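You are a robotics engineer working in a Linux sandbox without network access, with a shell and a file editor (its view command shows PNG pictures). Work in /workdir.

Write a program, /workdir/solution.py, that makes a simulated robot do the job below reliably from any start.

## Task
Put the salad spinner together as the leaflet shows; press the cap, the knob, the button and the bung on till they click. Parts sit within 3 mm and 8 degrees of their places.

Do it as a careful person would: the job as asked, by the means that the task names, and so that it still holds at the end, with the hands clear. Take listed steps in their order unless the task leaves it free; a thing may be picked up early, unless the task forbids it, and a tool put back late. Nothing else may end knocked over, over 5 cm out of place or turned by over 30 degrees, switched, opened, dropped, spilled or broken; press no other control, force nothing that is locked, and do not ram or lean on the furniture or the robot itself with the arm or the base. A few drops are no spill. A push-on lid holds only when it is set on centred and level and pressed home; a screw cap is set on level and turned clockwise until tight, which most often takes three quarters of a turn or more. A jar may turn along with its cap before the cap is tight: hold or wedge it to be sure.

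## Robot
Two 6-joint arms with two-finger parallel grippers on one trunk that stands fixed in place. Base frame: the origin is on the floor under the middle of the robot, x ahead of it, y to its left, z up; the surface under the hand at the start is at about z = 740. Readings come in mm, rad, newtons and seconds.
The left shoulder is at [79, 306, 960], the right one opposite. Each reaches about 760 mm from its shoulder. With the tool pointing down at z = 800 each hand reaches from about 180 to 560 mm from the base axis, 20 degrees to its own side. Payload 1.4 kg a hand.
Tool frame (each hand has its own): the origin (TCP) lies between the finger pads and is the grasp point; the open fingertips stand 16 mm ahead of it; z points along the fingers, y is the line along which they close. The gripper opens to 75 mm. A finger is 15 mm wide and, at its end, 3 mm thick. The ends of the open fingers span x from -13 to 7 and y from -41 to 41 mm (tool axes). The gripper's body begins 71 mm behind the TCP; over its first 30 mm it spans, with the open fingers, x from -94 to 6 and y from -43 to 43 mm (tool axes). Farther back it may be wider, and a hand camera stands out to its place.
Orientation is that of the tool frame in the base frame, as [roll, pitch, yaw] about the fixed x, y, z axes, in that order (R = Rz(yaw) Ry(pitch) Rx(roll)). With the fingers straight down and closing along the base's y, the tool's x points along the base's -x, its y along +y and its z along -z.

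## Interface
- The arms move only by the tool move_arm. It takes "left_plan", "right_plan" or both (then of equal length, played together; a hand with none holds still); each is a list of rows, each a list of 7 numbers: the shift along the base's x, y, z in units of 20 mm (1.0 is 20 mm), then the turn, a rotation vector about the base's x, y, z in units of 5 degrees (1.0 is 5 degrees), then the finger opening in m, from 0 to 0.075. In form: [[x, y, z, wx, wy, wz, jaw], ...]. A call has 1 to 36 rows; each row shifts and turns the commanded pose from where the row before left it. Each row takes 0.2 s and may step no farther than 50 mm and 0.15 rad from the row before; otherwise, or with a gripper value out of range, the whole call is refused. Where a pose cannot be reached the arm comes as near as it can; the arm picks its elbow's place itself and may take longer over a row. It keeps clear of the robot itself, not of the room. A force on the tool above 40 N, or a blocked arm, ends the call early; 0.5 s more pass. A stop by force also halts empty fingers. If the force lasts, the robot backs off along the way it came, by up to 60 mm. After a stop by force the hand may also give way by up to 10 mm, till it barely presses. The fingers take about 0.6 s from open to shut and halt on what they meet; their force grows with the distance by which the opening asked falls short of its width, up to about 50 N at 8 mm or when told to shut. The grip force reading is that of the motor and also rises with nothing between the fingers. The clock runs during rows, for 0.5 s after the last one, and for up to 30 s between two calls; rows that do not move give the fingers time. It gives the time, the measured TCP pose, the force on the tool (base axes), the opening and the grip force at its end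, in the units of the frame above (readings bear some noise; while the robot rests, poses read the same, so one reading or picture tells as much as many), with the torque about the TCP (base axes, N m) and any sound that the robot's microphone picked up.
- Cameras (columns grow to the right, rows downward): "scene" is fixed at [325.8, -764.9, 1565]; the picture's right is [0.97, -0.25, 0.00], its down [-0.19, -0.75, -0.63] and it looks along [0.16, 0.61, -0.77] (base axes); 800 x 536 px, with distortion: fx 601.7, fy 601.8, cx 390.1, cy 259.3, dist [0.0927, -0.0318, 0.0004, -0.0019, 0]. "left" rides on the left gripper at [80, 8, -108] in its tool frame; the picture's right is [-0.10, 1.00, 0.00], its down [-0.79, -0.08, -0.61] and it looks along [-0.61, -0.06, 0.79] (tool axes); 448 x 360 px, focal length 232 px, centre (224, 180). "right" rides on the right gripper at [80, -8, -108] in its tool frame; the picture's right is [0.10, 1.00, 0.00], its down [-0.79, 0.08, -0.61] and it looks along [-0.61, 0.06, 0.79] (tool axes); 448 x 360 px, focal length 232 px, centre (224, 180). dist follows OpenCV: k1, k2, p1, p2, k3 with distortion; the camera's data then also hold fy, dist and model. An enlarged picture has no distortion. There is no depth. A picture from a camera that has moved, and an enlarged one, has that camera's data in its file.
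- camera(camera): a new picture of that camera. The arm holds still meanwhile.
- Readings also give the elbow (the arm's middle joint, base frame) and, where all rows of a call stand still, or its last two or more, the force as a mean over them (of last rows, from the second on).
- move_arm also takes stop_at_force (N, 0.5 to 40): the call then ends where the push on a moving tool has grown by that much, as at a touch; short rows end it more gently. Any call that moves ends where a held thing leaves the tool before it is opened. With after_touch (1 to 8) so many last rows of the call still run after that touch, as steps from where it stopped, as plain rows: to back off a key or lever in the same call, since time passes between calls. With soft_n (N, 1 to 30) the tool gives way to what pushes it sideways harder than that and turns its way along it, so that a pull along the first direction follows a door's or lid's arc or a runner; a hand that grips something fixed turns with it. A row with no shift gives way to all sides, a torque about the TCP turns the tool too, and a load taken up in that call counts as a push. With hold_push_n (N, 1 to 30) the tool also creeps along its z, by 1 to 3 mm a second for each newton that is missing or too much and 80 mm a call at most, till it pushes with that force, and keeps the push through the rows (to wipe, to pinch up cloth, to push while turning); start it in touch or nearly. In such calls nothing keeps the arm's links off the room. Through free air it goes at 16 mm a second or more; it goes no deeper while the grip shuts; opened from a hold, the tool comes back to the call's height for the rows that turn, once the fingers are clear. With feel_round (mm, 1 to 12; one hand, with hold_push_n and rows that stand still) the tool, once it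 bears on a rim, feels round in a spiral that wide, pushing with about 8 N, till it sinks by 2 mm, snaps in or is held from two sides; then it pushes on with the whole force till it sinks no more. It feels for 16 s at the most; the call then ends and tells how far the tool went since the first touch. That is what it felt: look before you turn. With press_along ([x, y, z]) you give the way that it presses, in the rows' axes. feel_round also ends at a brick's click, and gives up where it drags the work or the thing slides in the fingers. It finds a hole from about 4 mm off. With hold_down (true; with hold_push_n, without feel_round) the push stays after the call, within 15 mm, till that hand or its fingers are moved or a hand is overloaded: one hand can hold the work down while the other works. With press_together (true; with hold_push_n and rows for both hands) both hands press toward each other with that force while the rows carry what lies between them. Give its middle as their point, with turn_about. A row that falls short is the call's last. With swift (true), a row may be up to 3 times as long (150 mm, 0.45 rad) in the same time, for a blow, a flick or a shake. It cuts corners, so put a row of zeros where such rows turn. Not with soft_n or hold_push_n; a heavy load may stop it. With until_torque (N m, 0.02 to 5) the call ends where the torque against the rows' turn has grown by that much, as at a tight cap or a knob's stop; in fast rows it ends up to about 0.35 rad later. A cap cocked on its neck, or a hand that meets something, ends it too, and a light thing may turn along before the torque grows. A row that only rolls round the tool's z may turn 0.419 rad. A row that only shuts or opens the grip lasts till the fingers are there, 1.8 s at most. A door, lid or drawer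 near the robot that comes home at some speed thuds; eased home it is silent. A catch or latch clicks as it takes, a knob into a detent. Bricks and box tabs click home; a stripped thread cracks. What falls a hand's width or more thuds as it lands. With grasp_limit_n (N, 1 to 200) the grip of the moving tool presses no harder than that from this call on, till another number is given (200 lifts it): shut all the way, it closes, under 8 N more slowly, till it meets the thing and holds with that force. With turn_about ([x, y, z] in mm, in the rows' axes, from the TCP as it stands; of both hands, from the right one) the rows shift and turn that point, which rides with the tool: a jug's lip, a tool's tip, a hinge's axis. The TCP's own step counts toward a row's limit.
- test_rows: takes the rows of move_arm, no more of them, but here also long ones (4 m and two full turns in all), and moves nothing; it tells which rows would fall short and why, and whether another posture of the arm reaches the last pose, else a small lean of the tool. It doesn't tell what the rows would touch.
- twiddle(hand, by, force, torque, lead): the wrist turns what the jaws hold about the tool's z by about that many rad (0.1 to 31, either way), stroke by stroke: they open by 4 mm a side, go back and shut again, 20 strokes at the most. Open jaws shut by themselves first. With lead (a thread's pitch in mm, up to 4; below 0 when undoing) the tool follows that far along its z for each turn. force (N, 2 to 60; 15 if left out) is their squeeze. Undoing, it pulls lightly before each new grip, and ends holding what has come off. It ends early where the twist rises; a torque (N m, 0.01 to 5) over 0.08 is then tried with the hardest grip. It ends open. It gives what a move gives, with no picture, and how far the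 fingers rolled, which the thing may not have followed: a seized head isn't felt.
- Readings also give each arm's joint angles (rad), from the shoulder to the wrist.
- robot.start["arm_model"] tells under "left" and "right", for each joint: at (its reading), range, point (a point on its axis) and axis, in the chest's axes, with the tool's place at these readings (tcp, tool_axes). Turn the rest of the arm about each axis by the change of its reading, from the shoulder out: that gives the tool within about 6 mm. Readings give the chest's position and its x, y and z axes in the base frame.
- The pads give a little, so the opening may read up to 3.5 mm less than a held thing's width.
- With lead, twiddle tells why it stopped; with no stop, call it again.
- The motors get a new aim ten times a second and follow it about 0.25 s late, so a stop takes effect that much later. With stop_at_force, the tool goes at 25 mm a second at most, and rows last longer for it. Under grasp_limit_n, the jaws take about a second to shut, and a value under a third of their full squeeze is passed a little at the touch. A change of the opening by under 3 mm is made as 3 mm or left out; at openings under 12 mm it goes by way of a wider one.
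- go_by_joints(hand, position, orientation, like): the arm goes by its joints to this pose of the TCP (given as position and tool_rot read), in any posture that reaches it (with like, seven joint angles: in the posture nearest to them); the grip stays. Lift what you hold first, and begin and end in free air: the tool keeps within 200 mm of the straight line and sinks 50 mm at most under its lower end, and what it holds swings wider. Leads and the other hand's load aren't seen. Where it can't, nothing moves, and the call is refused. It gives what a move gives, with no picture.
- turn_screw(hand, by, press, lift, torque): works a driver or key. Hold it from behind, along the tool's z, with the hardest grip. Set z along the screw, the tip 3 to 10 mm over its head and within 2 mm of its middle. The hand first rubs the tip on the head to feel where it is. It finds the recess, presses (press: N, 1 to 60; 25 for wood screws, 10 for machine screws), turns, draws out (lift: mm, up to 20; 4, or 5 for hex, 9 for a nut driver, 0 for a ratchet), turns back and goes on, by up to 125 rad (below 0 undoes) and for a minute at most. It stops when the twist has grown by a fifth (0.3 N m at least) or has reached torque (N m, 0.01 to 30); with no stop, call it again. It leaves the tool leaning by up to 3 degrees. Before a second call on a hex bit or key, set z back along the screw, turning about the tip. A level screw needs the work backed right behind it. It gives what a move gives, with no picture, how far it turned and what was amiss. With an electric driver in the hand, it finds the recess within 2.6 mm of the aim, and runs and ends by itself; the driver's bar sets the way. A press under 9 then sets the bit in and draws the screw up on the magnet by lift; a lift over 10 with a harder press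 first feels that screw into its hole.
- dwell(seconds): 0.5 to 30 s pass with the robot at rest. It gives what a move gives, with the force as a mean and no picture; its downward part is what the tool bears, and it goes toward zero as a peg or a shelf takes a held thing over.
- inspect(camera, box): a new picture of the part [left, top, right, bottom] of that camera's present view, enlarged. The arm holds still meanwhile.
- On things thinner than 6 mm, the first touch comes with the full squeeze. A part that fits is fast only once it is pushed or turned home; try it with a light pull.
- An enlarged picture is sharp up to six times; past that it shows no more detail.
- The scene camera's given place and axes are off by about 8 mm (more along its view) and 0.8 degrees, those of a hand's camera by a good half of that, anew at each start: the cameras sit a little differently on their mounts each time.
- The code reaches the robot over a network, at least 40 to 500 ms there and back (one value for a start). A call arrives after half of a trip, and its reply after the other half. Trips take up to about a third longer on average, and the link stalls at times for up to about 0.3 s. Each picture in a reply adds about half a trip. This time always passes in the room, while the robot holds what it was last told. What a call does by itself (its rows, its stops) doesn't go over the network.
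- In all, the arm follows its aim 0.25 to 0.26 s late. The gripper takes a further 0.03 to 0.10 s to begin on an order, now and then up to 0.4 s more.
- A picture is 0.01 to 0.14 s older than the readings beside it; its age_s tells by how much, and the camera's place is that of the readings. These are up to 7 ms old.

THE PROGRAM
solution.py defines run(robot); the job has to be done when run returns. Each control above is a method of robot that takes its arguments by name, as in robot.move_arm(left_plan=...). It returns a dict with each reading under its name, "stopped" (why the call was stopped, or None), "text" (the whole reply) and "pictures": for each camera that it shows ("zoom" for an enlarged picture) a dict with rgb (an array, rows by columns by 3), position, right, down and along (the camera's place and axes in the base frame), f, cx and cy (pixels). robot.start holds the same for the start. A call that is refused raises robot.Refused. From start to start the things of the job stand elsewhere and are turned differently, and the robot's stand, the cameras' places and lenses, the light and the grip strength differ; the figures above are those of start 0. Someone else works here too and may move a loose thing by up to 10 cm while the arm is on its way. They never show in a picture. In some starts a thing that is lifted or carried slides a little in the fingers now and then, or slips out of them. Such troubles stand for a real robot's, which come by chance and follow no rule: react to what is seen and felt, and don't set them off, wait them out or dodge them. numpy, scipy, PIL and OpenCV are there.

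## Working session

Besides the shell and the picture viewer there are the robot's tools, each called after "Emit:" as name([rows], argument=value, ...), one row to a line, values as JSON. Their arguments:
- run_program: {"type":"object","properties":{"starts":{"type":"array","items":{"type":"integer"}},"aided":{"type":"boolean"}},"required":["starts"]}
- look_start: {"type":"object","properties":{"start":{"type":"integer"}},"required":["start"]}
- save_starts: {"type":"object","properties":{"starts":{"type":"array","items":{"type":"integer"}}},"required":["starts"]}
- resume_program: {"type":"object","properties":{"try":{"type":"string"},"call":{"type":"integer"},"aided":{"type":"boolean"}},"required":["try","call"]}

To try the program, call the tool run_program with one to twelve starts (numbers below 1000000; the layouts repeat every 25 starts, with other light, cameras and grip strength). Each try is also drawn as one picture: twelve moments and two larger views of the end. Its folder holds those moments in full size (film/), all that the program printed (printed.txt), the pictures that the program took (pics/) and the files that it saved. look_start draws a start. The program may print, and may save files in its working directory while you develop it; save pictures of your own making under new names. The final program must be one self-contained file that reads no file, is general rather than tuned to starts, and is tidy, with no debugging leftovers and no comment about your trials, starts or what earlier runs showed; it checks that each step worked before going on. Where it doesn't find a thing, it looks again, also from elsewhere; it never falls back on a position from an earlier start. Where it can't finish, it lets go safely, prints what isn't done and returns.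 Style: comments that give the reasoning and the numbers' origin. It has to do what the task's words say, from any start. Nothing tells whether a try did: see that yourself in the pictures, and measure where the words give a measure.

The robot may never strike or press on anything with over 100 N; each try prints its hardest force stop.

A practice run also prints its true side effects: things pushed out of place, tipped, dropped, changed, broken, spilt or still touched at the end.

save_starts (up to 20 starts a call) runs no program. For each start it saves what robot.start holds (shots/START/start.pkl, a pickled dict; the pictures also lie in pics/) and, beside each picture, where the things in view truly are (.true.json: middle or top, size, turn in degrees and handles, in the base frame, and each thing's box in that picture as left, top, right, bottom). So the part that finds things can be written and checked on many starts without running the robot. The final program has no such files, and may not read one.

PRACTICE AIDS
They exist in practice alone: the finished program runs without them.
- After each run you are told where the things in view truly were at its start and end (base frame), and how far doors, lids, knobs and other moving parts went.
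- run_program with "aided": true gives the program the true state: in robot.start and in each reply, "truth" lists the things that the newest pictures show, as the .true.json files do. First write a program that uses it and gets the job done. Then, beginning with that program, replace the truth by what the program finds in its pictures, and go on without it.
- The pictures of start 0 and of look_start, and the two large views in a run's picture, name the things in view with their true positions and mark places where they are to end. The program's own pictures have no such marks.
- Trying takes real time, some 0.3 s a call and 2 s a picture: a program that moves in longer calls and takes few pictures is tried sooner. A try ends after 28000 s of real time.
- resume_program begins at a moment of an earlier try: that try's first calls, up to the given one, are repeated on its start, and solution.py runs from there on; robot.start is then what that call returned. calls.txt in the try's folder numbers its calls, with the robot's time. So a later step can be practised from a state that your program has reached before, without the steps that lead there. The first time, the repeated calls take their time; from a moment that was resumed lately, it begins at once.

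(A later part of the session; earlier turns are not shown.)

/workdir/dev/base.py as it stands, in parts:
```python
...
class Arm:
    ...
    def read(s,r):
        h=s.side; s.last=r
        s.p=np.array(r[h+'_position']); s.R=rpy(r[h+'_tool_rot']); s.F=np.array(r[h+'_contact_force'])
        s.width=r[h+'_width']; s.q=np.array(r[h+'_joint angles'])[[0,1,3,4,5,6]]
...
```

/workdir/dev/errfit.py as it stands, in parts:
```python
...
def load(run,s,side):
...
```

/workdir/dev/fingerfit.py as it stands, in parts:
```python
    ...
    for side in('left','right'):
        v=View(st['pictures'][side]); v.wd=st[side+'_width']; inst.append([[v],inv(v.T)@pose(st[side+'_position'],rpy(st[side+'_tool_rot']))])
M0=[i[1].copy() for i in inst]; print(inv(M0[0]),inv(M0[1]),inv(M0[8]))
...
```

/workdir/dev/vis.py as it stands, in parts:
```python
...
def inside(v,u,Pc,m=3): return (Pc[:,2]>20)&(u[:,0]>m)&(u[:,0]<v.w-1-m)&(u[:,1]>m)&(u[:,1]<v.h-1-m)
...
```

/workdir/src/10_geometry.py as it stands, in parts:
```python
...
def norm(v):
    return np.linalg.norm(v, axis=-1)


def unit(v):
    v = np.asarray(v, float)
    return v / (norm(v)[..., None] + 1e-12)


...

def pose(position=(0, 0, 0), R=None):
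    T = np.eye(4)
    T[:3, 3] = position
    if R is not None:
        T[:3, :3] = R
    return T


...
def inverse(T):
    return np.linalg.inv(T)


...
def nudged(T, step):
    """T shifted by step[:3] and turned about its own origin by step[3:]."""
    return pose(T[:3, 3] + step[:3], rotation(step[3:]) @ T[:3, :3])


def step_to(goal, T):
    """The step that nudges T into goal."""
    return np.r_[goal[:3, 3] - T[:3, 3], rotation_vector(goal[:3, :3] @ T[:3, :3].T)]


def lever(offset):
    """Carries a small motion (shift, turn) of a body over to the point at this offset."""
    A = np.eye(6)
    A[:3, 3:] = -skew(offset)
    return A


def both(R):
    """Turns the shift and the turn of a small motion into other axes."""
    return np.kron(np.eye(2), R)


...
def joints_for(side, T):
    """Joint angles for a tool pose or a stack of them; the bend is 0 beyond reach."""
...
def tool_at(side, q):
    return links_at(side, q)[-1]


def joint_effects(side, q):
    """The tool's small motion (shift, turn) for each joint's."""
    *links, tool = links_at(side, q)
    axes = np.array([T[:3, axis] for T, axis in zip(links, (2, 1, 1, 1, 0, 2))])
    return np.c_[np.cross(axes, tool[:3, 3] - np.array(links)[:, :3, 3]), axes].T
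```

View /workdir/tmp/m.png

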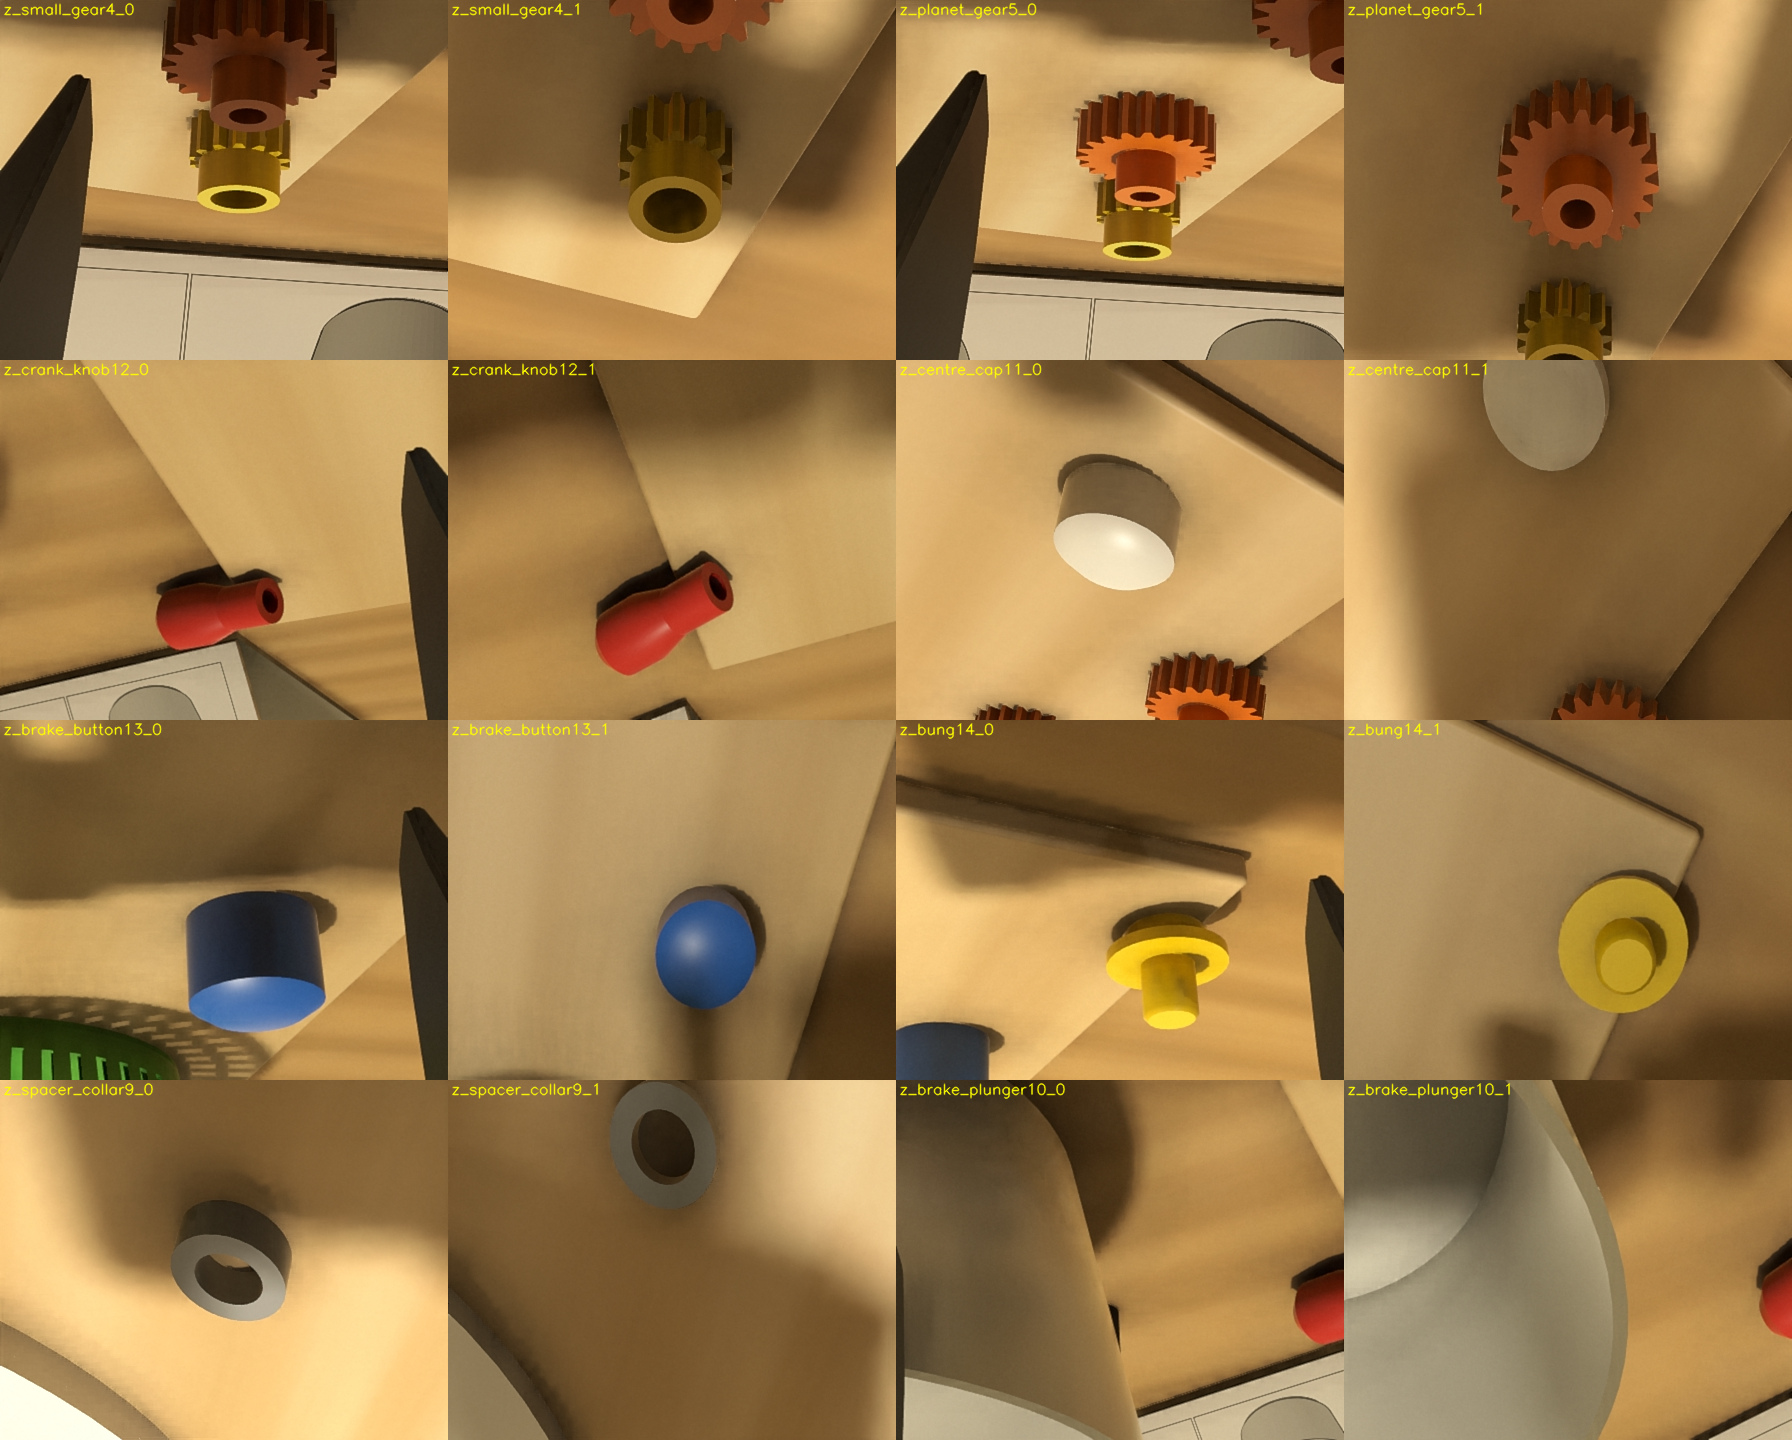

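```bash
cd /workdir && cat > src/20_shapes.py <<'E'

# ======================================================================================
# Shapes: the parts, the boards and the hand
# ======================================================================================


class Turned:
    """Solids of revolution about upright axes, each (x, y, profile).

    A profile lists (radius, height) from the bottom, up the outside and over the top.
    The circles at the radius `teeth` are those of a gear's jagged rim."""

    def __init__(self, *solids, teeth=None):
        bands, creases, cloud = [], [], []
        for x, y, profile in solids:
            p = np.array(profile, float)
            run = np.diff(p, axis=0)
            normals = unit(run[:, ::-1] * [1, -1])
            bands += [(x, y, *a, *b, *n) for a, b, n in zip(p, p[1:], normals)]
            closed = np.allclose(p[0], p[-1])
            for i, corner in enumerate(p[:len(p) - closed]):
                a, b = normals[i - 1 if i or closed else 0], normals[min(i, len(normals) - 1)]
                bend = np.arctan2(a[0] * b[1] - a[1] * b[0], a @ b)
                # A bend of under 20 degrees shows no edge; an open end meets another solid.
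                if corner[0] > 0 and (abs(bend) > 20 * DEG or not closed and i in (0, len(p) - 1)):
                    creases.append((x, y, *corner, *a, *b, bend))
        self.bands, self.creases, self.teeth = np.array(bands), np.array(creases), teeth
        for x, y, r0, z0, r1, z1, _, _ in bands:
            gap = np.clip(max(r0, r1) / 7, 3, 9)
            for share in np.linspace(0, 1, int(np.hypot(r1 - r0, z1 - z0) / gap) + 2):
                r = r0 + share * (r1 - r0)
                a = np.linspace(0, 2 * np.pi, int(2 * np.pi * r / gap) + 1, endpoint=False)
                cloud += zip(x + r * np.cos(a), y + r * np.sin(a), 0 * a + z0 + share * (z1 - z0))
        self.cloud = np.unique(np.round(cloud, 2), axis=0)
        self.radius, self.height = norm(self.cloud[:, :2]).max(), self.cloud[:, 2].max()
        self.middle = UP * self.height / 2
        self.size = np.hypot(self.radius, self.height / 2)

    def blocks(self, points, eye):
        """Which of the lines from the points to the eye run through the shape."""
        x0, y0, r0, z0, r1, z1 = self.bands[:, :6].T
        x, y, z = points[:, :1] - x0, points[:, 1:2] - y0, points[:, 2:] - z0
        dx, dy, dz = unit(eye - points).T[..., None]
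        flat = z0 == z1
        with np.errstate(all="ignore"):
            t = -z / dz
            r = np.hypot(x + t * dx, y + t * dy)
            hit = flat & (t > 0) & ((r - r0) * (r - r1) <= 0)
            slope = (r1 - r0) / np.where(flat, 1, z1 - z0)
            r = r0 + slope * z
            a, b = dx * dx + dy * dy - (slope * dz) ** 2, x * dx + y * dy - r * slope * dz
            root = np.sqrt(b * b - a * (x * x + y * y - r * r))
            for t in ((-b - root) / a, (-b + root) / a):
                share = (z + t * dz) / (z1 - z0)
                hit |= ~flat & (t > 0) & (share >= 0) & (share <= 1)
        return hit.any(1)

    def edges(self, eye, gap):
        """Points on the creases and outlines that the eye sees, their tangents, and their
        outward normals (zero where the edge is no outline)."""
        creases = self.creases
        if self.teeth and gap < 1.5:  # so fine a look would see the single teeth
            creases = creases[creases[:, 2] != self.teeth]
        counts = np.clip(2 * np.pi * creases[:, 2] / gap, 10, 240).astype(int)
        a = np.concatenate([np.arange(n) * 2 * np.pi / n for n in counts])
        c = np.repeat(creases, counts, axis=0)
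        out = np.c_[np.cos(a), np.sin(a), 0 * a]
        points = out * c[:, 2:3] + c[:, [0, 1, 3]]
        sides = out * c[:, 4:5] + UP * c[:, 5:6], out * c[:, 6:7] + UP * c[:, 7:8]
        one, other = ((side * (eye - points)).sum(1) > 0 for side in sides)
        rows = [np.c_[points, -out[:, 1], out[:, 0], 0 * a, sum(sides), one != other]
                [np.where(c[:, 8] > 0, one | other, one & other)]]
        for x, y, r0, z0, r1, z1, nr, nz in self.bands[self.bands[:, 6] > 0.05]:
            grazing = (r0 - nz * (eye[2] - z0) / nr) / np.hypot(eye[0] - x, eye[1] - y)
            if abs(grazing) >= 1:
                continue
            n = int(np.clip(np.hypot(r1 - r0, z1 - z0) / gap, 1, 40))
            for a in np.arctan2(eye[1] - y, eye[0] - x) + np.arccos(grazing) * np.array([-1, 1]):
                out = np.array([np.cos(a), np.sin(a), 0])
                run = out * (r1 - r0) + UP * (z1 - z0)
                rows.append(np.c_[out * r0 + (x, y, z0) + (np.arange(n)[:, None] + 0.5) / n * run,
                                  np.tile(np.r_[run, out * nr + UP * nz, 1], (n, 1))])
        rows = np.vstack(rows)
        rows = rows[~self.blocks(rows[:, :3] + 0.15 * rows[:, 6:9], eye)]
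        return rows[:, :3], unit(rows[:, 3:6]), rows[:, 6:9] * rows[:, 9:]


class Wire:
    """Straight edges along paths of points."""

    def __init__(self, *paths):
        self.lines = [pair for path in paths for pair in itertools.pairwise(np.array(path, float))]
        self.middle = np.mean(self.lines, axis=(0, 1))
        self.size = norm(np.array(self.lines) - self.middle).max()

    def edges(self, eye, gap):
        rows = [np.r_[a + share * (b - a), unit(b - a)] for a, b in self.lines
                for share in np.linspace(0, 1, int(norm(b - a) / gap) + 3)[1:-1]]
        rows = np.array(rows)
        return rows[:, :3], rows[:, 3:], 0 * rows[:, 3:]


def lathe(*profile, teeth=None):
    return Turned((0, 0, profile), teeth=teeth)


def pin(x, y, radius, foot, top):
    return x, y, [(radius, foot), (radius, top - 1), (radius - 1, top), (0, top)]


def socket(x, outer, inner, foot, top):
    return x, 0, [(outer, foot), (outer, top), (inner, top), (inner, foot)]


# The parts' measures come from enlarged pictures of them.
PLANET_PINS = [25.5 * np.array([np.cos(a), np.sin(a)]) for a in np.radians([90, 210, 330])]
BRAKE_X, BUNG_X, CRANK_X = -73.0, 73.0, 33.0
SHAPES = {
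    "bowl": lathe((0, 0), (71, 0), (90, 100), (87, 100), (68.5, 5), (18.8, 5), (18.8, 7),
                  (3.5, 7), (3.5, 22), (0, 22)),
    "basket": lathe((4.3, 0), (62, 0), (78, 78), (75.8, 78), (60.5, 4), (9, 4), (9, 20),
                    (4.3, 20), (4.3, 0)),
    "plate": lathe((0, 0), (72, 0), (72, 5.3), (79, 5.3), (79, 8.3), (6, 8.3), (6, 73), (5, 74), (0, 74)),
    "lid": Turned((0, 0, [(6.4, 8), (92, 8), (92, 0), (95, 0), (95, 11), (53, 11), (53, 22),
                          (48, 22), (48, 11), (6.4, 11), (6.4, 8)]),
                  socket(BRAKE_X, 11, 6.3, 11, 25), socket(BUNG_X, 14.5, 11, 11, 18),
                  *[pin(x, y, 3, 11, 27) for x, y in PLANET_PINS]),
    "sun": lathe((6.4, 0), (10.8, 0), (10.8, 10), (9, 10), (9, 19), (6.4, 19), (6.4, 0), teeth=10.8),
    "planet": lathe((3.4, 0), (14.5, 0), (14.5, 10), (7, 10), (7, 19), (3.4, 19), (3.4, 0), teeth=14.5),
    "wheel": Turned((0, 0, [(6.6, 0), (47, 0), (47, 25), (12, 25), (12, 33), (6.6, 33), (6.6, 0)]),
                    pin(CRANK_X, 0, 3.6, 25, 41)),
    "collar": lathe((6.5, 0), (11, 0), (11, 9), (6.5, 9), (6.5, 0)),
    "knob": lathe((0, 17), (4.2, 17), (4.2, 0), (8, 0), (8, 17), (11.5, 29), (11.5, 42), (7, 47.5), (0, 49)),
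    "cap": lathe((0, 9), (6.4, 9), (6.4, 0), (12, 0), (12, 12), (7, 14.2), (3.5, 14.8), (0, 15)),
    "plunger": lathe((0, 0), (6, 0), (6, 23), (0, 23)),
    "button": lathe((0, 17), (11.4, 17), (11.4, 0), (15, 0), (15, 20), (9, 22), (4.5, 22.75), (0, 23)),
    "bung": lathe((0, 0), (9, 0), (11, 6), (14.5, 6), (14.5, 9), (6.3, 9), (6.3, 22), (5.3, 23), (0, 23)),
}
TABLE_Z, BOARD_Z = 740.0, 748.0
BOARD_HALF = np.array([150.0, 167.5])
BOARD = Wire([(x, y, 0) for x, y in BOARD_HALF * [(1, 1), (1, -1), (-1, -1), (-1, 1), (1, 1)]])


class Convex:
    """The hull of some points, thought larger by pad."""

    def __init__(self, points, pad=0.0):
        hull = ConvexHull(np.array(points, float))
        self.corners, self.pad = hull.points[hull.vertices], pad
        self.planes = np.unique(np.round(hull.equations, 4), axis=0)
        self.middle = (self.corners.min(0) + self.corners.max(0)) / 2
        self.size = norm(self.corners - self.middle).max() + pad

    def distance(self, points):
        """A lower bound of each point's distance, negative inside."""
        return (points @ self.planes[:, :3].T + self.planes[:, 3]).max(1) - self.pad

    def blocks(self, points, eye, margin):
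        above = points @ self.planes[:, :3].T + self.planes[:, 3] - margin
        rate = (eye - points) @ self.planes[:, :3].T
        crossing = -above / np.where(rate == 0, 1e-9, rate)
        return np.where(rate < 0, crossing, 0).max(1, initial=0) < np.where(rate < 0, 1, crossing).min(1, initial=1)


def box(xs, ys, zs, pad=0.0):
    return Convex(list(itertools.product(xs, ys, zs)), pad)


# A finger as its own camera shows it: (z, x of its slanting back, thickness). Its front
# edge runs straight at x = 6. The pad grips about the point PAD.
FINGER = [(13.2, -7.1, 3.0), (-11.8, -28.6, 7.6), (-45.5, -57.7, 21.9), (-71, -72, 26)]
PAD = np.array([-1.5, 0, 10])
HAND_BODY = box((-94, 6), (-43, 43), (-101, -71), 3)  # as the robot's description gives it
WRIST = box((-82, -6), (-40, 40), (-275, -101), 5)
BOOM = box((0, 85), (-12, 12), (-135, -108), 3)
CAMERA_BOX = box((68, 106), (-26, 26), (-138, -97), 3)


@functools.cache
def hand_pieces(width):
    """Convex pieces of the hand at this opening, in the tool's frame; the fingers come first."""
    pieces = []
    for side in (1, -1):
        rings = [[(x, side * (width / 2 + y), z) for x in (6, back) for y in (0, thick)]
                 for z, back, thick in FINGER]
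        tip = [(6, side * (width / 2 + y), 16) for y in (0, 2.5)]
        pieces += [Convex(tip + rings[0] + rings[1]), Convex(rings[1] + rings[2] + rings[3])]
    return pieces + [HAND_BODY, WRIST, BOOM, CAMERA_BOX]


def finger_edges(width):
    """The edges of the open fingers that their own camera sees best."""
    paths = [[(6, 2.5, 16), (6, 7.6, -11.8), (6, 21.9, -45.5)],
             [(4.7, 0.13, 16), (-7.1, -0.35, 13.2), (-36.5, 1.2, -20.9)]]
    return Wire(*[[(x, side * (width / 2 + y), z) for x, y, z in path] for path in paths for side in (1, -1)])
E
cat > src/30_belief.py <<'E'

# ======================================================================================
# What is believed of the cameras, arms and things: one Kalman filter over them all
# ======================================================================================


def spread(shift, turn):
    """Standard deviations of a pose, from mm and degrees (each one figure or three)."""
    return np.r_[np.broadcast_to(shift, 3), np.broadcast_to(turn, 3) * DEG]


class Belief:
    """The joint covariance of the errors of all members."""

    def __init__(self):
        self.cov, self.members = np.zeros((0, 0)), []

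    def join(self, member, sigma):
        start = len(self.cov)
        self.cov = np.pad(self.cov, (0, len(sigma)))
        self.members.append(member)
        slot = slice(start, len(self.cov))
        self.cov[slot, slot] = np.diag(np.square(sigma))
        return slot

    def fade(self, slot, keep, sigma):
        """Keeps a share of what is known of these errors, and adds fresh ones."""
        self.cov[slot] *= np.reshape(keep, (-1, 1))
        self.cov[:, slot] *= keep
        self.cov[slot, slot] += np.diag(np.square(sigma))

    def learn(self, J, info, pull):
        """Takes in a measurement of J @ errors, as its information and information @ value."""
        gain = self.cov @ J.T @ inverse(np.eye(len(J)) + info @ J @ self.cov @ J.T)
        self.cov -= gain @ info @ J @ self.cov
        self.cov = (self.cov + self.cov.T) / 2
        for member in self.members:
            member.correct((gain @ pull)[member.slot])

    def between(self, origin, frame):
        """The frame's pose in origin's, and how that depends on the errors."""
        (A, JA), (B, JB) = origin.frame(), frame.frame()
        return inverse(A) @ B, both(A[:3, :3].T) @ (JB - lever(B[:3, 3] - A[:3, 3]) @ JA)


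class Frame:
    """An uncertain pose, relative to a parent or to the room."""

    def __init__(self, belief, local, sigma, parent=None):
        self.belief, self.local, self.parent = belief, local, parent
        self.slot = belief.join(self, sigma)

    @property
    def pose(self):
        return self.parent.pose @ self.local if self.parent else self.local

    def frame(self):
        """The pose in the room, and its small motion for each error in the belief."""
        P, J = self.parent.frame() if self.parent else (np.eye(4), np.zeros((6, len(self.belief.cov))))
        J = lever(P[:3, :3] @ self.local[:3, 3]) @ J
        J[:, self.slot] += both(P[:3, :3])
        return P @ self.local, J

    def correct(self, step):
        self.local = nudged(self.local, step)

    def attach(self, parent):
        """Lets it ride on another parent from where it is."""
        self.local, J = self.belief.between(parent, self) if parent else self.frame()
        self.parent = parent
        self.belief.cov[self.slot] = J @ self.belief.cov
        self.belief.cov[:, self.slot] = self.belief.cov @ J.T

    def doubt(self, sigma):
        """It may have moved by so much, in its parent's axes."""
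        self.belief.fade(self.slot, 1.0, sigma)

    def reset(self, local, sigma, parent=None):
        self.local, self.parent = local, parent
        self.belief.fade(self.slot, 0.0, sigma)


class Thing(Frame):
    def __init__(self, belief, kind, name=None):
        super().__init__(belief, np.eye(4), np.zeros(6))
        self.kind, self.name, self.shape = kind, name or kind, SHAPES.get(kind, BOARD)
        self.known = False  # whether its pose means anything

    @property
    def middle(self):
        return put(self.pose, self.shape.middle)


class Camera(Frame):
    def __init__(self, belief, name, picture, sigma, arm=None):
        T = pose(picture["position"],
                 Rotation.from_matrix(np.c_[picture["right"], picture["down"], picture["along"]]).as_matrix())
        super().__init__(belief, inverse(arm.read) @ T if arm else T, sigma, arm)
        self.name, self.f, self.centre = name, picture["f"], np.array([picture["cx"], picture["cy"]])
        self.extent = np.array(picture["rgb"].shape[1::-1])
        self.distortion = np.array(picture.get("dist", np.zeros(5)), float)


class Arm:
    """An arm's readings and command, and the model of where its tool truly is.

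    The truth differs from the readings by an offset in each joint, a sag that grows with
    the joint's lever arm, gear play, a shift of the arm's base, a shift of the fingers on
    the flange, and a small rest that changes as the arm travels. The sizes below are those
    that the hand cameras show when they look at the same things from many postures."""

    OFFSET, SAG, PLAY, BASE, FLANGE, REST = (slice(0, 6), slice(6, 12), slice(12, 18),
                                             slice(18, 21), slice(21, 24), slice(24, 30))
    BACKLASH = np.array([0.08, 0, 0, 0, 0.12, 0.07]) * DEG
    PLAY_SIGMA = np.array([0.04, 0.02, 0.02, 0.04, 0.06, 0.05]) * DEG
    REST_SIGMA = spread(0.7, 0.13)

    def __init__(self, belief, side, start):
        self.belief, self.side, self.errors = belief, side, np.zeros(30)
        self.slot = belief.join(self, np.r_[
            np.array([0.4, 1, 1.7, 2.5, 1.2, 1.7]) * DEG, np.array([0, 0.6, 1.2, 0.8, 0.8, 0]) * DEG,
            self.PLAY_SIGMA, [9, 6, 6], [1, 0.7, 1], self.REST_SIGMA])
        self.read, self.lash, self.load = None, np.zeros(6), None
        self.take_reading(start)
        self.command, self.jaw = self.read, self.width
        # The hand cameras sit some 3 mm and 0.4 degrees off their stated mounts.
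        self.camera = Camera(belief, side, start["pictures"][side], spread(3.5, 0.4), self)

    def take_reading(self, reply):
        read = pose(reply[self.side + "_position"],
                    Rotation.from_euler("xyz", reply[self.side + "_tool_rot"]).as_matrix())
        q = joints_for(self.side, read)
        if self.read is not None:
            self.lash = np.clip(self.lash - (q - self.q), -self.BACKLASH, self.BACKLASH)
            step = step_to(read, self.read)
            self.forget(self.PLAY, np.maximum(np.abs(q - self.q) - 0.001, 0) / 0.006, self.PLAY_SIGMA)
            self.forget(self.REST, np.full(6, norm(step[:3]) / 200 + norm(step[3:]) / 0.8), self.REST_SIGMA)
        self.read, self.q = read, q
        self.width, self.force = reply[self.side + "_width"], np.array(reply[self.side + "_contact_force"])
        self.correct(0)

    def forget(self, part, travel, sigma):
        keep = np.exp(-travel)
        self.errors[part] *= keep
        start = self.slot.start
        self.belief.fade(slice(start + part.start, start + part.stop), keep, sigma * np.sqrt(1 - keep ** 2))

    def correct(self, step):
        self.errors += step
        self.effects = joint_effects(self.side, self.q)
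        # Lever arms of the hand's weight, which acts near the wrist, in units of its reach.
        weight = lever(self.read[:3, :3] @ [-30, 0, -120]) @ self.effects
        self.levers = weight[2] / [1, 400, 400, 120, 60, 1]
        e = self.errors
        self.bias = e[self.OFFSET] + e[self.SAG] * self.levers + e[self.PLAY] + self.lash
        self.pose = nudged(self.truly(self.q), e[self.REST])

    def truly(self, q):
        """The tool's true pose when the joints read q."""
        return pose(self.errors[self.BASE]) @ tool_at(self.side, q + self.bias) @ pose(self.errors[self.FLANGE])

    def joints(self, T):
        """The joints' readings at a true tool pose, or at a stack of them."""
        T = pose(-self.errors[self.BASE]) @ T @ pose(-self.errors[self.FLANGE])
        return joints_for(self.side, T) - self.bias

    def frame(self):
        J = np.zeros((6, len(self.belief.cov)))
        J[:, self.slot] = np.c_[self.effects, self.effects * self.levers, self.effects, np.eye(6, 3),
                                both(self.pose[:3, :3])[:, :3], np.eye(6)]
        return self.pose, J
E
cat > src/40_fitting.py <<'E'

# ======================================================================================
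# Laying a shape's edges on those of a picture
# ======================================================================================

FAINT = 0.02  # an edge of this contrast (in log brightness) is as likely grain as not


class View:
    """A picture, free of distortion, with the camera that took it."""

    def __init__(self, camera, picture):
        self.camera, self.rgb, self.f = camera, picture["rgb"], picture["f"]
        self.centre = np.array([picture["cx"], picture["cy"]]) - 0.5  # pixel middles are whole
        self.extent = np.array(self.rgb.shape[1::-1])
        if "dist" in picture:
            K = np.array([[self.f, 0, self.centre[0]], [0, self.f, self.centre[1]], [0, 0, 1]])
            lens = K * [[1, 1, 1], [1, picture["fy"] / self.f, 1], [1, 1, 1]]
            self.rgb = cv2.undistort(self.rgb, lens, np.array(picture["dist"], float), None, K)
        # In logarithms an edge is as strong in the shade as in the light; the added 25
        # keeps the grain of the darks down.
        red, green, blue = np.log(self.rgb.astype(np.float32) + 25).transpose(2, 0, 1)
        self.image = np.dstack([(red + green + blue) / 3, 1.5 * (red - green), green - blue])
        self.blurs = {}

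    def pixels(self, points):
        return points[..., :2] / points[..., 2:] * self.f + self.centre

    def shows(self, points, border=3):
        u = self.pixels(points)
        return (points[..., 2] > 20) & np.all((u > border) & (u < self.extent - 1 - border), axis=-1)

    def blurred(self, sigma):
        sigma = round(sigma, 1)
        if sigma not in self.blurs:
            self.blurs[sigma] = cv2.GaussianBlur(self.image, (0, 0), sigma)
        return self.blurs[sigma]

    def nearest_edges(self, u, normals, reach):
        """For each pixel, how far along its normal the likeliest edge lies, and how sure it is."""
        sigma = max(0.7, reach / 5)
        steps = np.arange(-1.5 * sigma - reach, reach + 1.6 * sigma, 0.7 * sigma)
        steps -= steps.mean()
        along = normals[:, ::-1] * [1, -1] * 1.5 * sigma
        at = np.float32((u + along * [[[-1]], [[0]], [[1]]]).reshape(-1, 1, 2)
                        + np.tile(normals, (3, 1))[:, None] * steps[:, None])
        cut = cv2.remap(self.blurred(sigma), at[..., 0], at[..., 1], cv2.INTER_CUBIC,
                        borderMode=cv2.BORDER_REPLICATE).reshape(3, len(u), -1, 3).mean(0)
        slope = norm(cut[:, 2:] - cut[:, :-2]) / 1.4
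        before, here, after = slope[:, :-2], slope[:, 1:-1], slope[:, 2:]
        sure = here ** 2 / (here ** 2 + FAINT ** 2) * ((here >= before) & (here > after))
        best = (np.sqrt(here) * sure * np.exp(-0.5 * (steps[2:-2] / (0.6 * reach)) ** 2)).argmax(1)
        before, here, after, sure = (a[np.arange(len(u)), best] for a in (before, here, after, sure))
        between = (before - after) / np.minimum(before - 2 * here + after, -1e-9)
        return steps[2:-2][best] + 0.35 * sigma * np.clip(between, -1, 1), sure

    def best_shifts(self, u, normals, cov, sigma, count):
        """The shifts that lay most of these pixels on edges that run their way."""
        scale = max(1.0, sigma / 1.3)
        image = cv2.resize(self.blurred(sigma), None, fx=1 / scale, fy=1 / scale, interpolation=cv2.INTER_LINEAR)
        gx, gy = (cv2.Sobel(image, -1, i, 1 - i, scale=sigma / scale / 8) for i in (1, 0))
        xx, xy, yy = (gx * gx).sum(2), (gx * gy).sum(2), (gy * gy).sum(2)
        r = int(min(3.5 * np.sqrt(np.diag(cov).max()) / scale + 2, 60))
        straight, slanted = (np.pad(a / (xx + yy + FAINT ** 2), r + 1) for a in (xx - yy, 2 * xy))
        score = np.zeros((2 * r + 1, 2 * r + 1), np.float32)
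        for (x, y), (a, b) in zip(np.round((u + 0.5) / scale + 0.5).astype(int), normals):
            window = np.s_[y:y + 2 * r + 1, x:x + 2 * r + 1]
            score += (a * a - b * b) * straight[window] + 2 * a * b * slanted[window]
        shifts = np.moveaxis(np.mgrid[-r:r + 1, -r:r + 1][::-1], 0, -1) * scale
        score = score / len(u) - 0.012 * (shifts @ inverse(cov + np.eye(2) * scale ** 2) * shifts).sum(-1)
        peaks = (score == cv2.dilate(score, np.ones((3, 3)))) & (score > score.max() - 0.15)
        return shifts[peaks][np.argsort(-score[peaks])[:count]]


class Fit:
    """The pose of a shape in one view, from a guess M (in the camera's frame) with covariance cov.

    hidden(points) tells which points other things cover. `match` is the share of the
    shape's edges that were found, `count` how many were looked for; `info` and `pull` are
    the measurement of the step from M."""

    def __init__(self, view, shape, M, cov, hidden, starts=3):
        self.view, self.shape, self.guess, self.hidden = view, shape, M, hidden
        self.depth = max(norm(put(M, shape.middle)), 50)
        self.px = view.f / self.depth  # pixels to the mm
        self.fine = max(2.0, 0.5 * self.px)  # the shapes are good to some tenths of a mm
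        self.cov = cov + np.diag(spread(0.1, 0.05) ** 2)
        self.match, self.merit, self.count, self.pose = 0.0, -np.inf, 0, M
        u, normals, motion, _ = self.sample(M, 5)
        if len(u) < 8:
            return
        # Of the doubt, a mere shift is searched for, and the rest sets how far to feel.
        shift = motion.mean(0)
        shift_cov = shift @ self.cov @ shift.T
        gain = self.cov @ shift.T @ inverse(shift_cov)
        across = np.einsum("ni,nij->nj", normals, motion)
        rest = np.sqrt(np.mean((across @ (self.cov - gain @ shift @ self.cov) * across).sum(1)))
        reach = np.clip(2.5 * rest, 1.5 * self.fine, 24)
        shifts = [np.zeros(2)]
        if np.sqrt(np.trace(shift_cov)) > 0.6 * self.fine:
            u, normals, _, _ = self.sample(M, max(4, reach))
            if len(u) >= 8:
                shifts = view.best_shifts(u, normals, shift_cov, max(1, reach / 4), starts)
        for start in shifts:
            self.refine(gain @ start, reach)

    def sample(self, M, gap):
        """Pixels on the shape's edges, their normals, their motion with a step of M, and
        whether the normal points out of (1) or into (-1) an outline."""
        points, tangents, outward = self.shape.edges(inverse(M)[:3, 3], gap / self.px)
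        points = put(M, points)
        keep = self.view.shows(points)
        if keep.any():
            keep[keep] = ~self.hidden(points[keep])
        points, tangents, outward = points[keep], tangents[keep] @ M[:3, :3].T, outward[keep] @ M[:3, :3].T
        slide = np.concatenate([np.tile(np.eye(2), (len(points), 1, 1)),
                                -points[:, :2, None] / points[:, 2:, None]], 2) * self.view.f / points[:, 2:, None]
        normals = unit(np.einsum("nij,nj->ni", slide, tangents))[:, ::-1] * [1, -1]
        motion = np.concatenate([slide, np.cross((points - M[:3, 3])[:, None], slide)], 2)
        return self.view.pixels(points), normals, motion, np.sign(np.einsum("ni,nij,nj->n", normals, slide, outward))

    def refine(self, step, reach):
        # A seventh unknown takes up the blur and glare that swell an outline, by 0.4 px or so.
        x, prior = np.r_[step, 0], np.diag(np.full(7, 1 / 0.4 ** 2))
        prior[:6, :6] = inverse(self.cov)
        rounds = int(np.ceil(np.log(reach / self.fine) / np.log(1.5))) + 1
        for reach in [*np.geomspace(reach, self.fine, rounds), self.fine]:
            u, normals, motion, outward = self.sample(nudged(self.guess, x[:6]), max(4, reach))
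            if len(u) < 8:
                return
            J = np.c_[np.einsum("ni,nij->nj", normals, motion), outward]
            found, sure = self.view.nearest_edges(u, normals, reach)
            value = found + J[:, :6] @ x[:6]
            # Neighbouring points share their errors, so they count as 40 at the most.
            worth = sure * min(0.5, 40 / len(u)) / (reach / 5) ** 2
            for _ in range(4):
                miss = (value - J @ x) / (reach / 3)
                weight = worth / (1 + miss ** 2) ** 2
                info, pull = J.T @ (J * weight[:, None]), J.T @ (weight * value)
                x = np.linalg.solve(info + prior, pull)
        match = np.mean(sure / (1 + miss ** 4))
        merit = match - 0.01 * x @ prior @ x
        if merit > self.merit:
            self.match, self.merit, self.count, self.pose = match, merit, len(u), nudged(self.guess, x[:6])
            swell = info[:6, 6] / (info[6, 6] + prior[6, 6])
            info, pull = info[:6, :6] - np.outer(swell, info[6, :6]), pull[:6] - swell * pull[6]
            # No picture is trusted beyond the shape's own errors and a fifth of a pixel.
            side, line = 0.07 + 0.2 / self.px, unit(put(self.guess, self.shape.middle))
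            floor = np.diag(np.r_[[side] * 3, [2 * side / self.shape.size] * 3] ** 2)
            floor[:3, :3] += np.outer(line, line) * (0.5 * side * self.depth / self.shape.size) ** 2
            soften = inverse(np.eye(6) + info @ floor)
            self.info, self.pull = soften @ info, soften @ pull
            step = np.linalg.solve(self.info + prior[:6, :6], self.pull)
            self.surprise = step @ prior[:6, :6] @ step
E
python3 - <<'E'
import json,glob
s=set()
for t in json.load(open('/workdir/shots/1/pics/000_scene.true.json'))['things']:
    print(t['name'],t['size'],t['centre'],t['foot_top_z'],t['yaw'])
E
```

```text
spinner bowl [180.0, 180.0, 100.0] [508.0, 40.0, 790.0] [740.0, 840.0] -90.0
spinner basket [156.0, 156.0, 78.0] [586.0, 380.0, 787.0] [748.0, 826.0] -90.0
drive plate [158.0, 158.0, 74.0] [430.0, 256.0, 785.0] [748.0, 822.0] -90.0
spinner lid [190.0, 190.0, 27.0] [570.0, -283.0, 761.0] [748.0, 775.0] -90.0
small gear [20.0, 20.0, 19.0] [617.0, -115.0, 757.0] [748.0, 767.0] 20.0
planet gear [29.0, 29.0, 19.0] [573.0, -128.0, 757.0] [748.0, 767.0] -90.0
planet gear [29.0, 29.0, 19.0] [498.0, -118.0, 757.0] [748.0, 767.0] -8.0
planet gear [29.0, 29.0, 19.0] [428.0, -91.0, 757.0] [748.0, 767.0] 43.0
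crank wheel [94.0, 94.0, 41.0] [386.0, -325.0, 768.0] [748.0, 789.0] 119.0
spacer collar [22.0, 22.0, 9.0] [433.0, -208.0, 752.0] [748.0, 757.0] -90.0
brake plunger [12.0, 12.0, 23.0] [623.0, 69.0, 751.0] [740.0, 763.0] 112.0
centre cap [24.0, 24.0, 15.0] [373.0, -142.0, 755.0] [748.0, 763.0] -52.0
crank knob [23.0, 23.0, 49.0] [638.0, 160.0, 754.0] [735.0, 774.0] -140.0
brake button [30.0, 30.0, 23.0] [453.0, 428.0, 759.0] [748.0, 771.0] -90.0
bung [29.0, 29.0, 23.0] [367.0, 460.0, 759.0] [748.0, 771.0] -176.0
gear board [300.0, 335.0, 8.0] [508.0, -238.0, 744.0] [740.0, 748.0] -90.0
```

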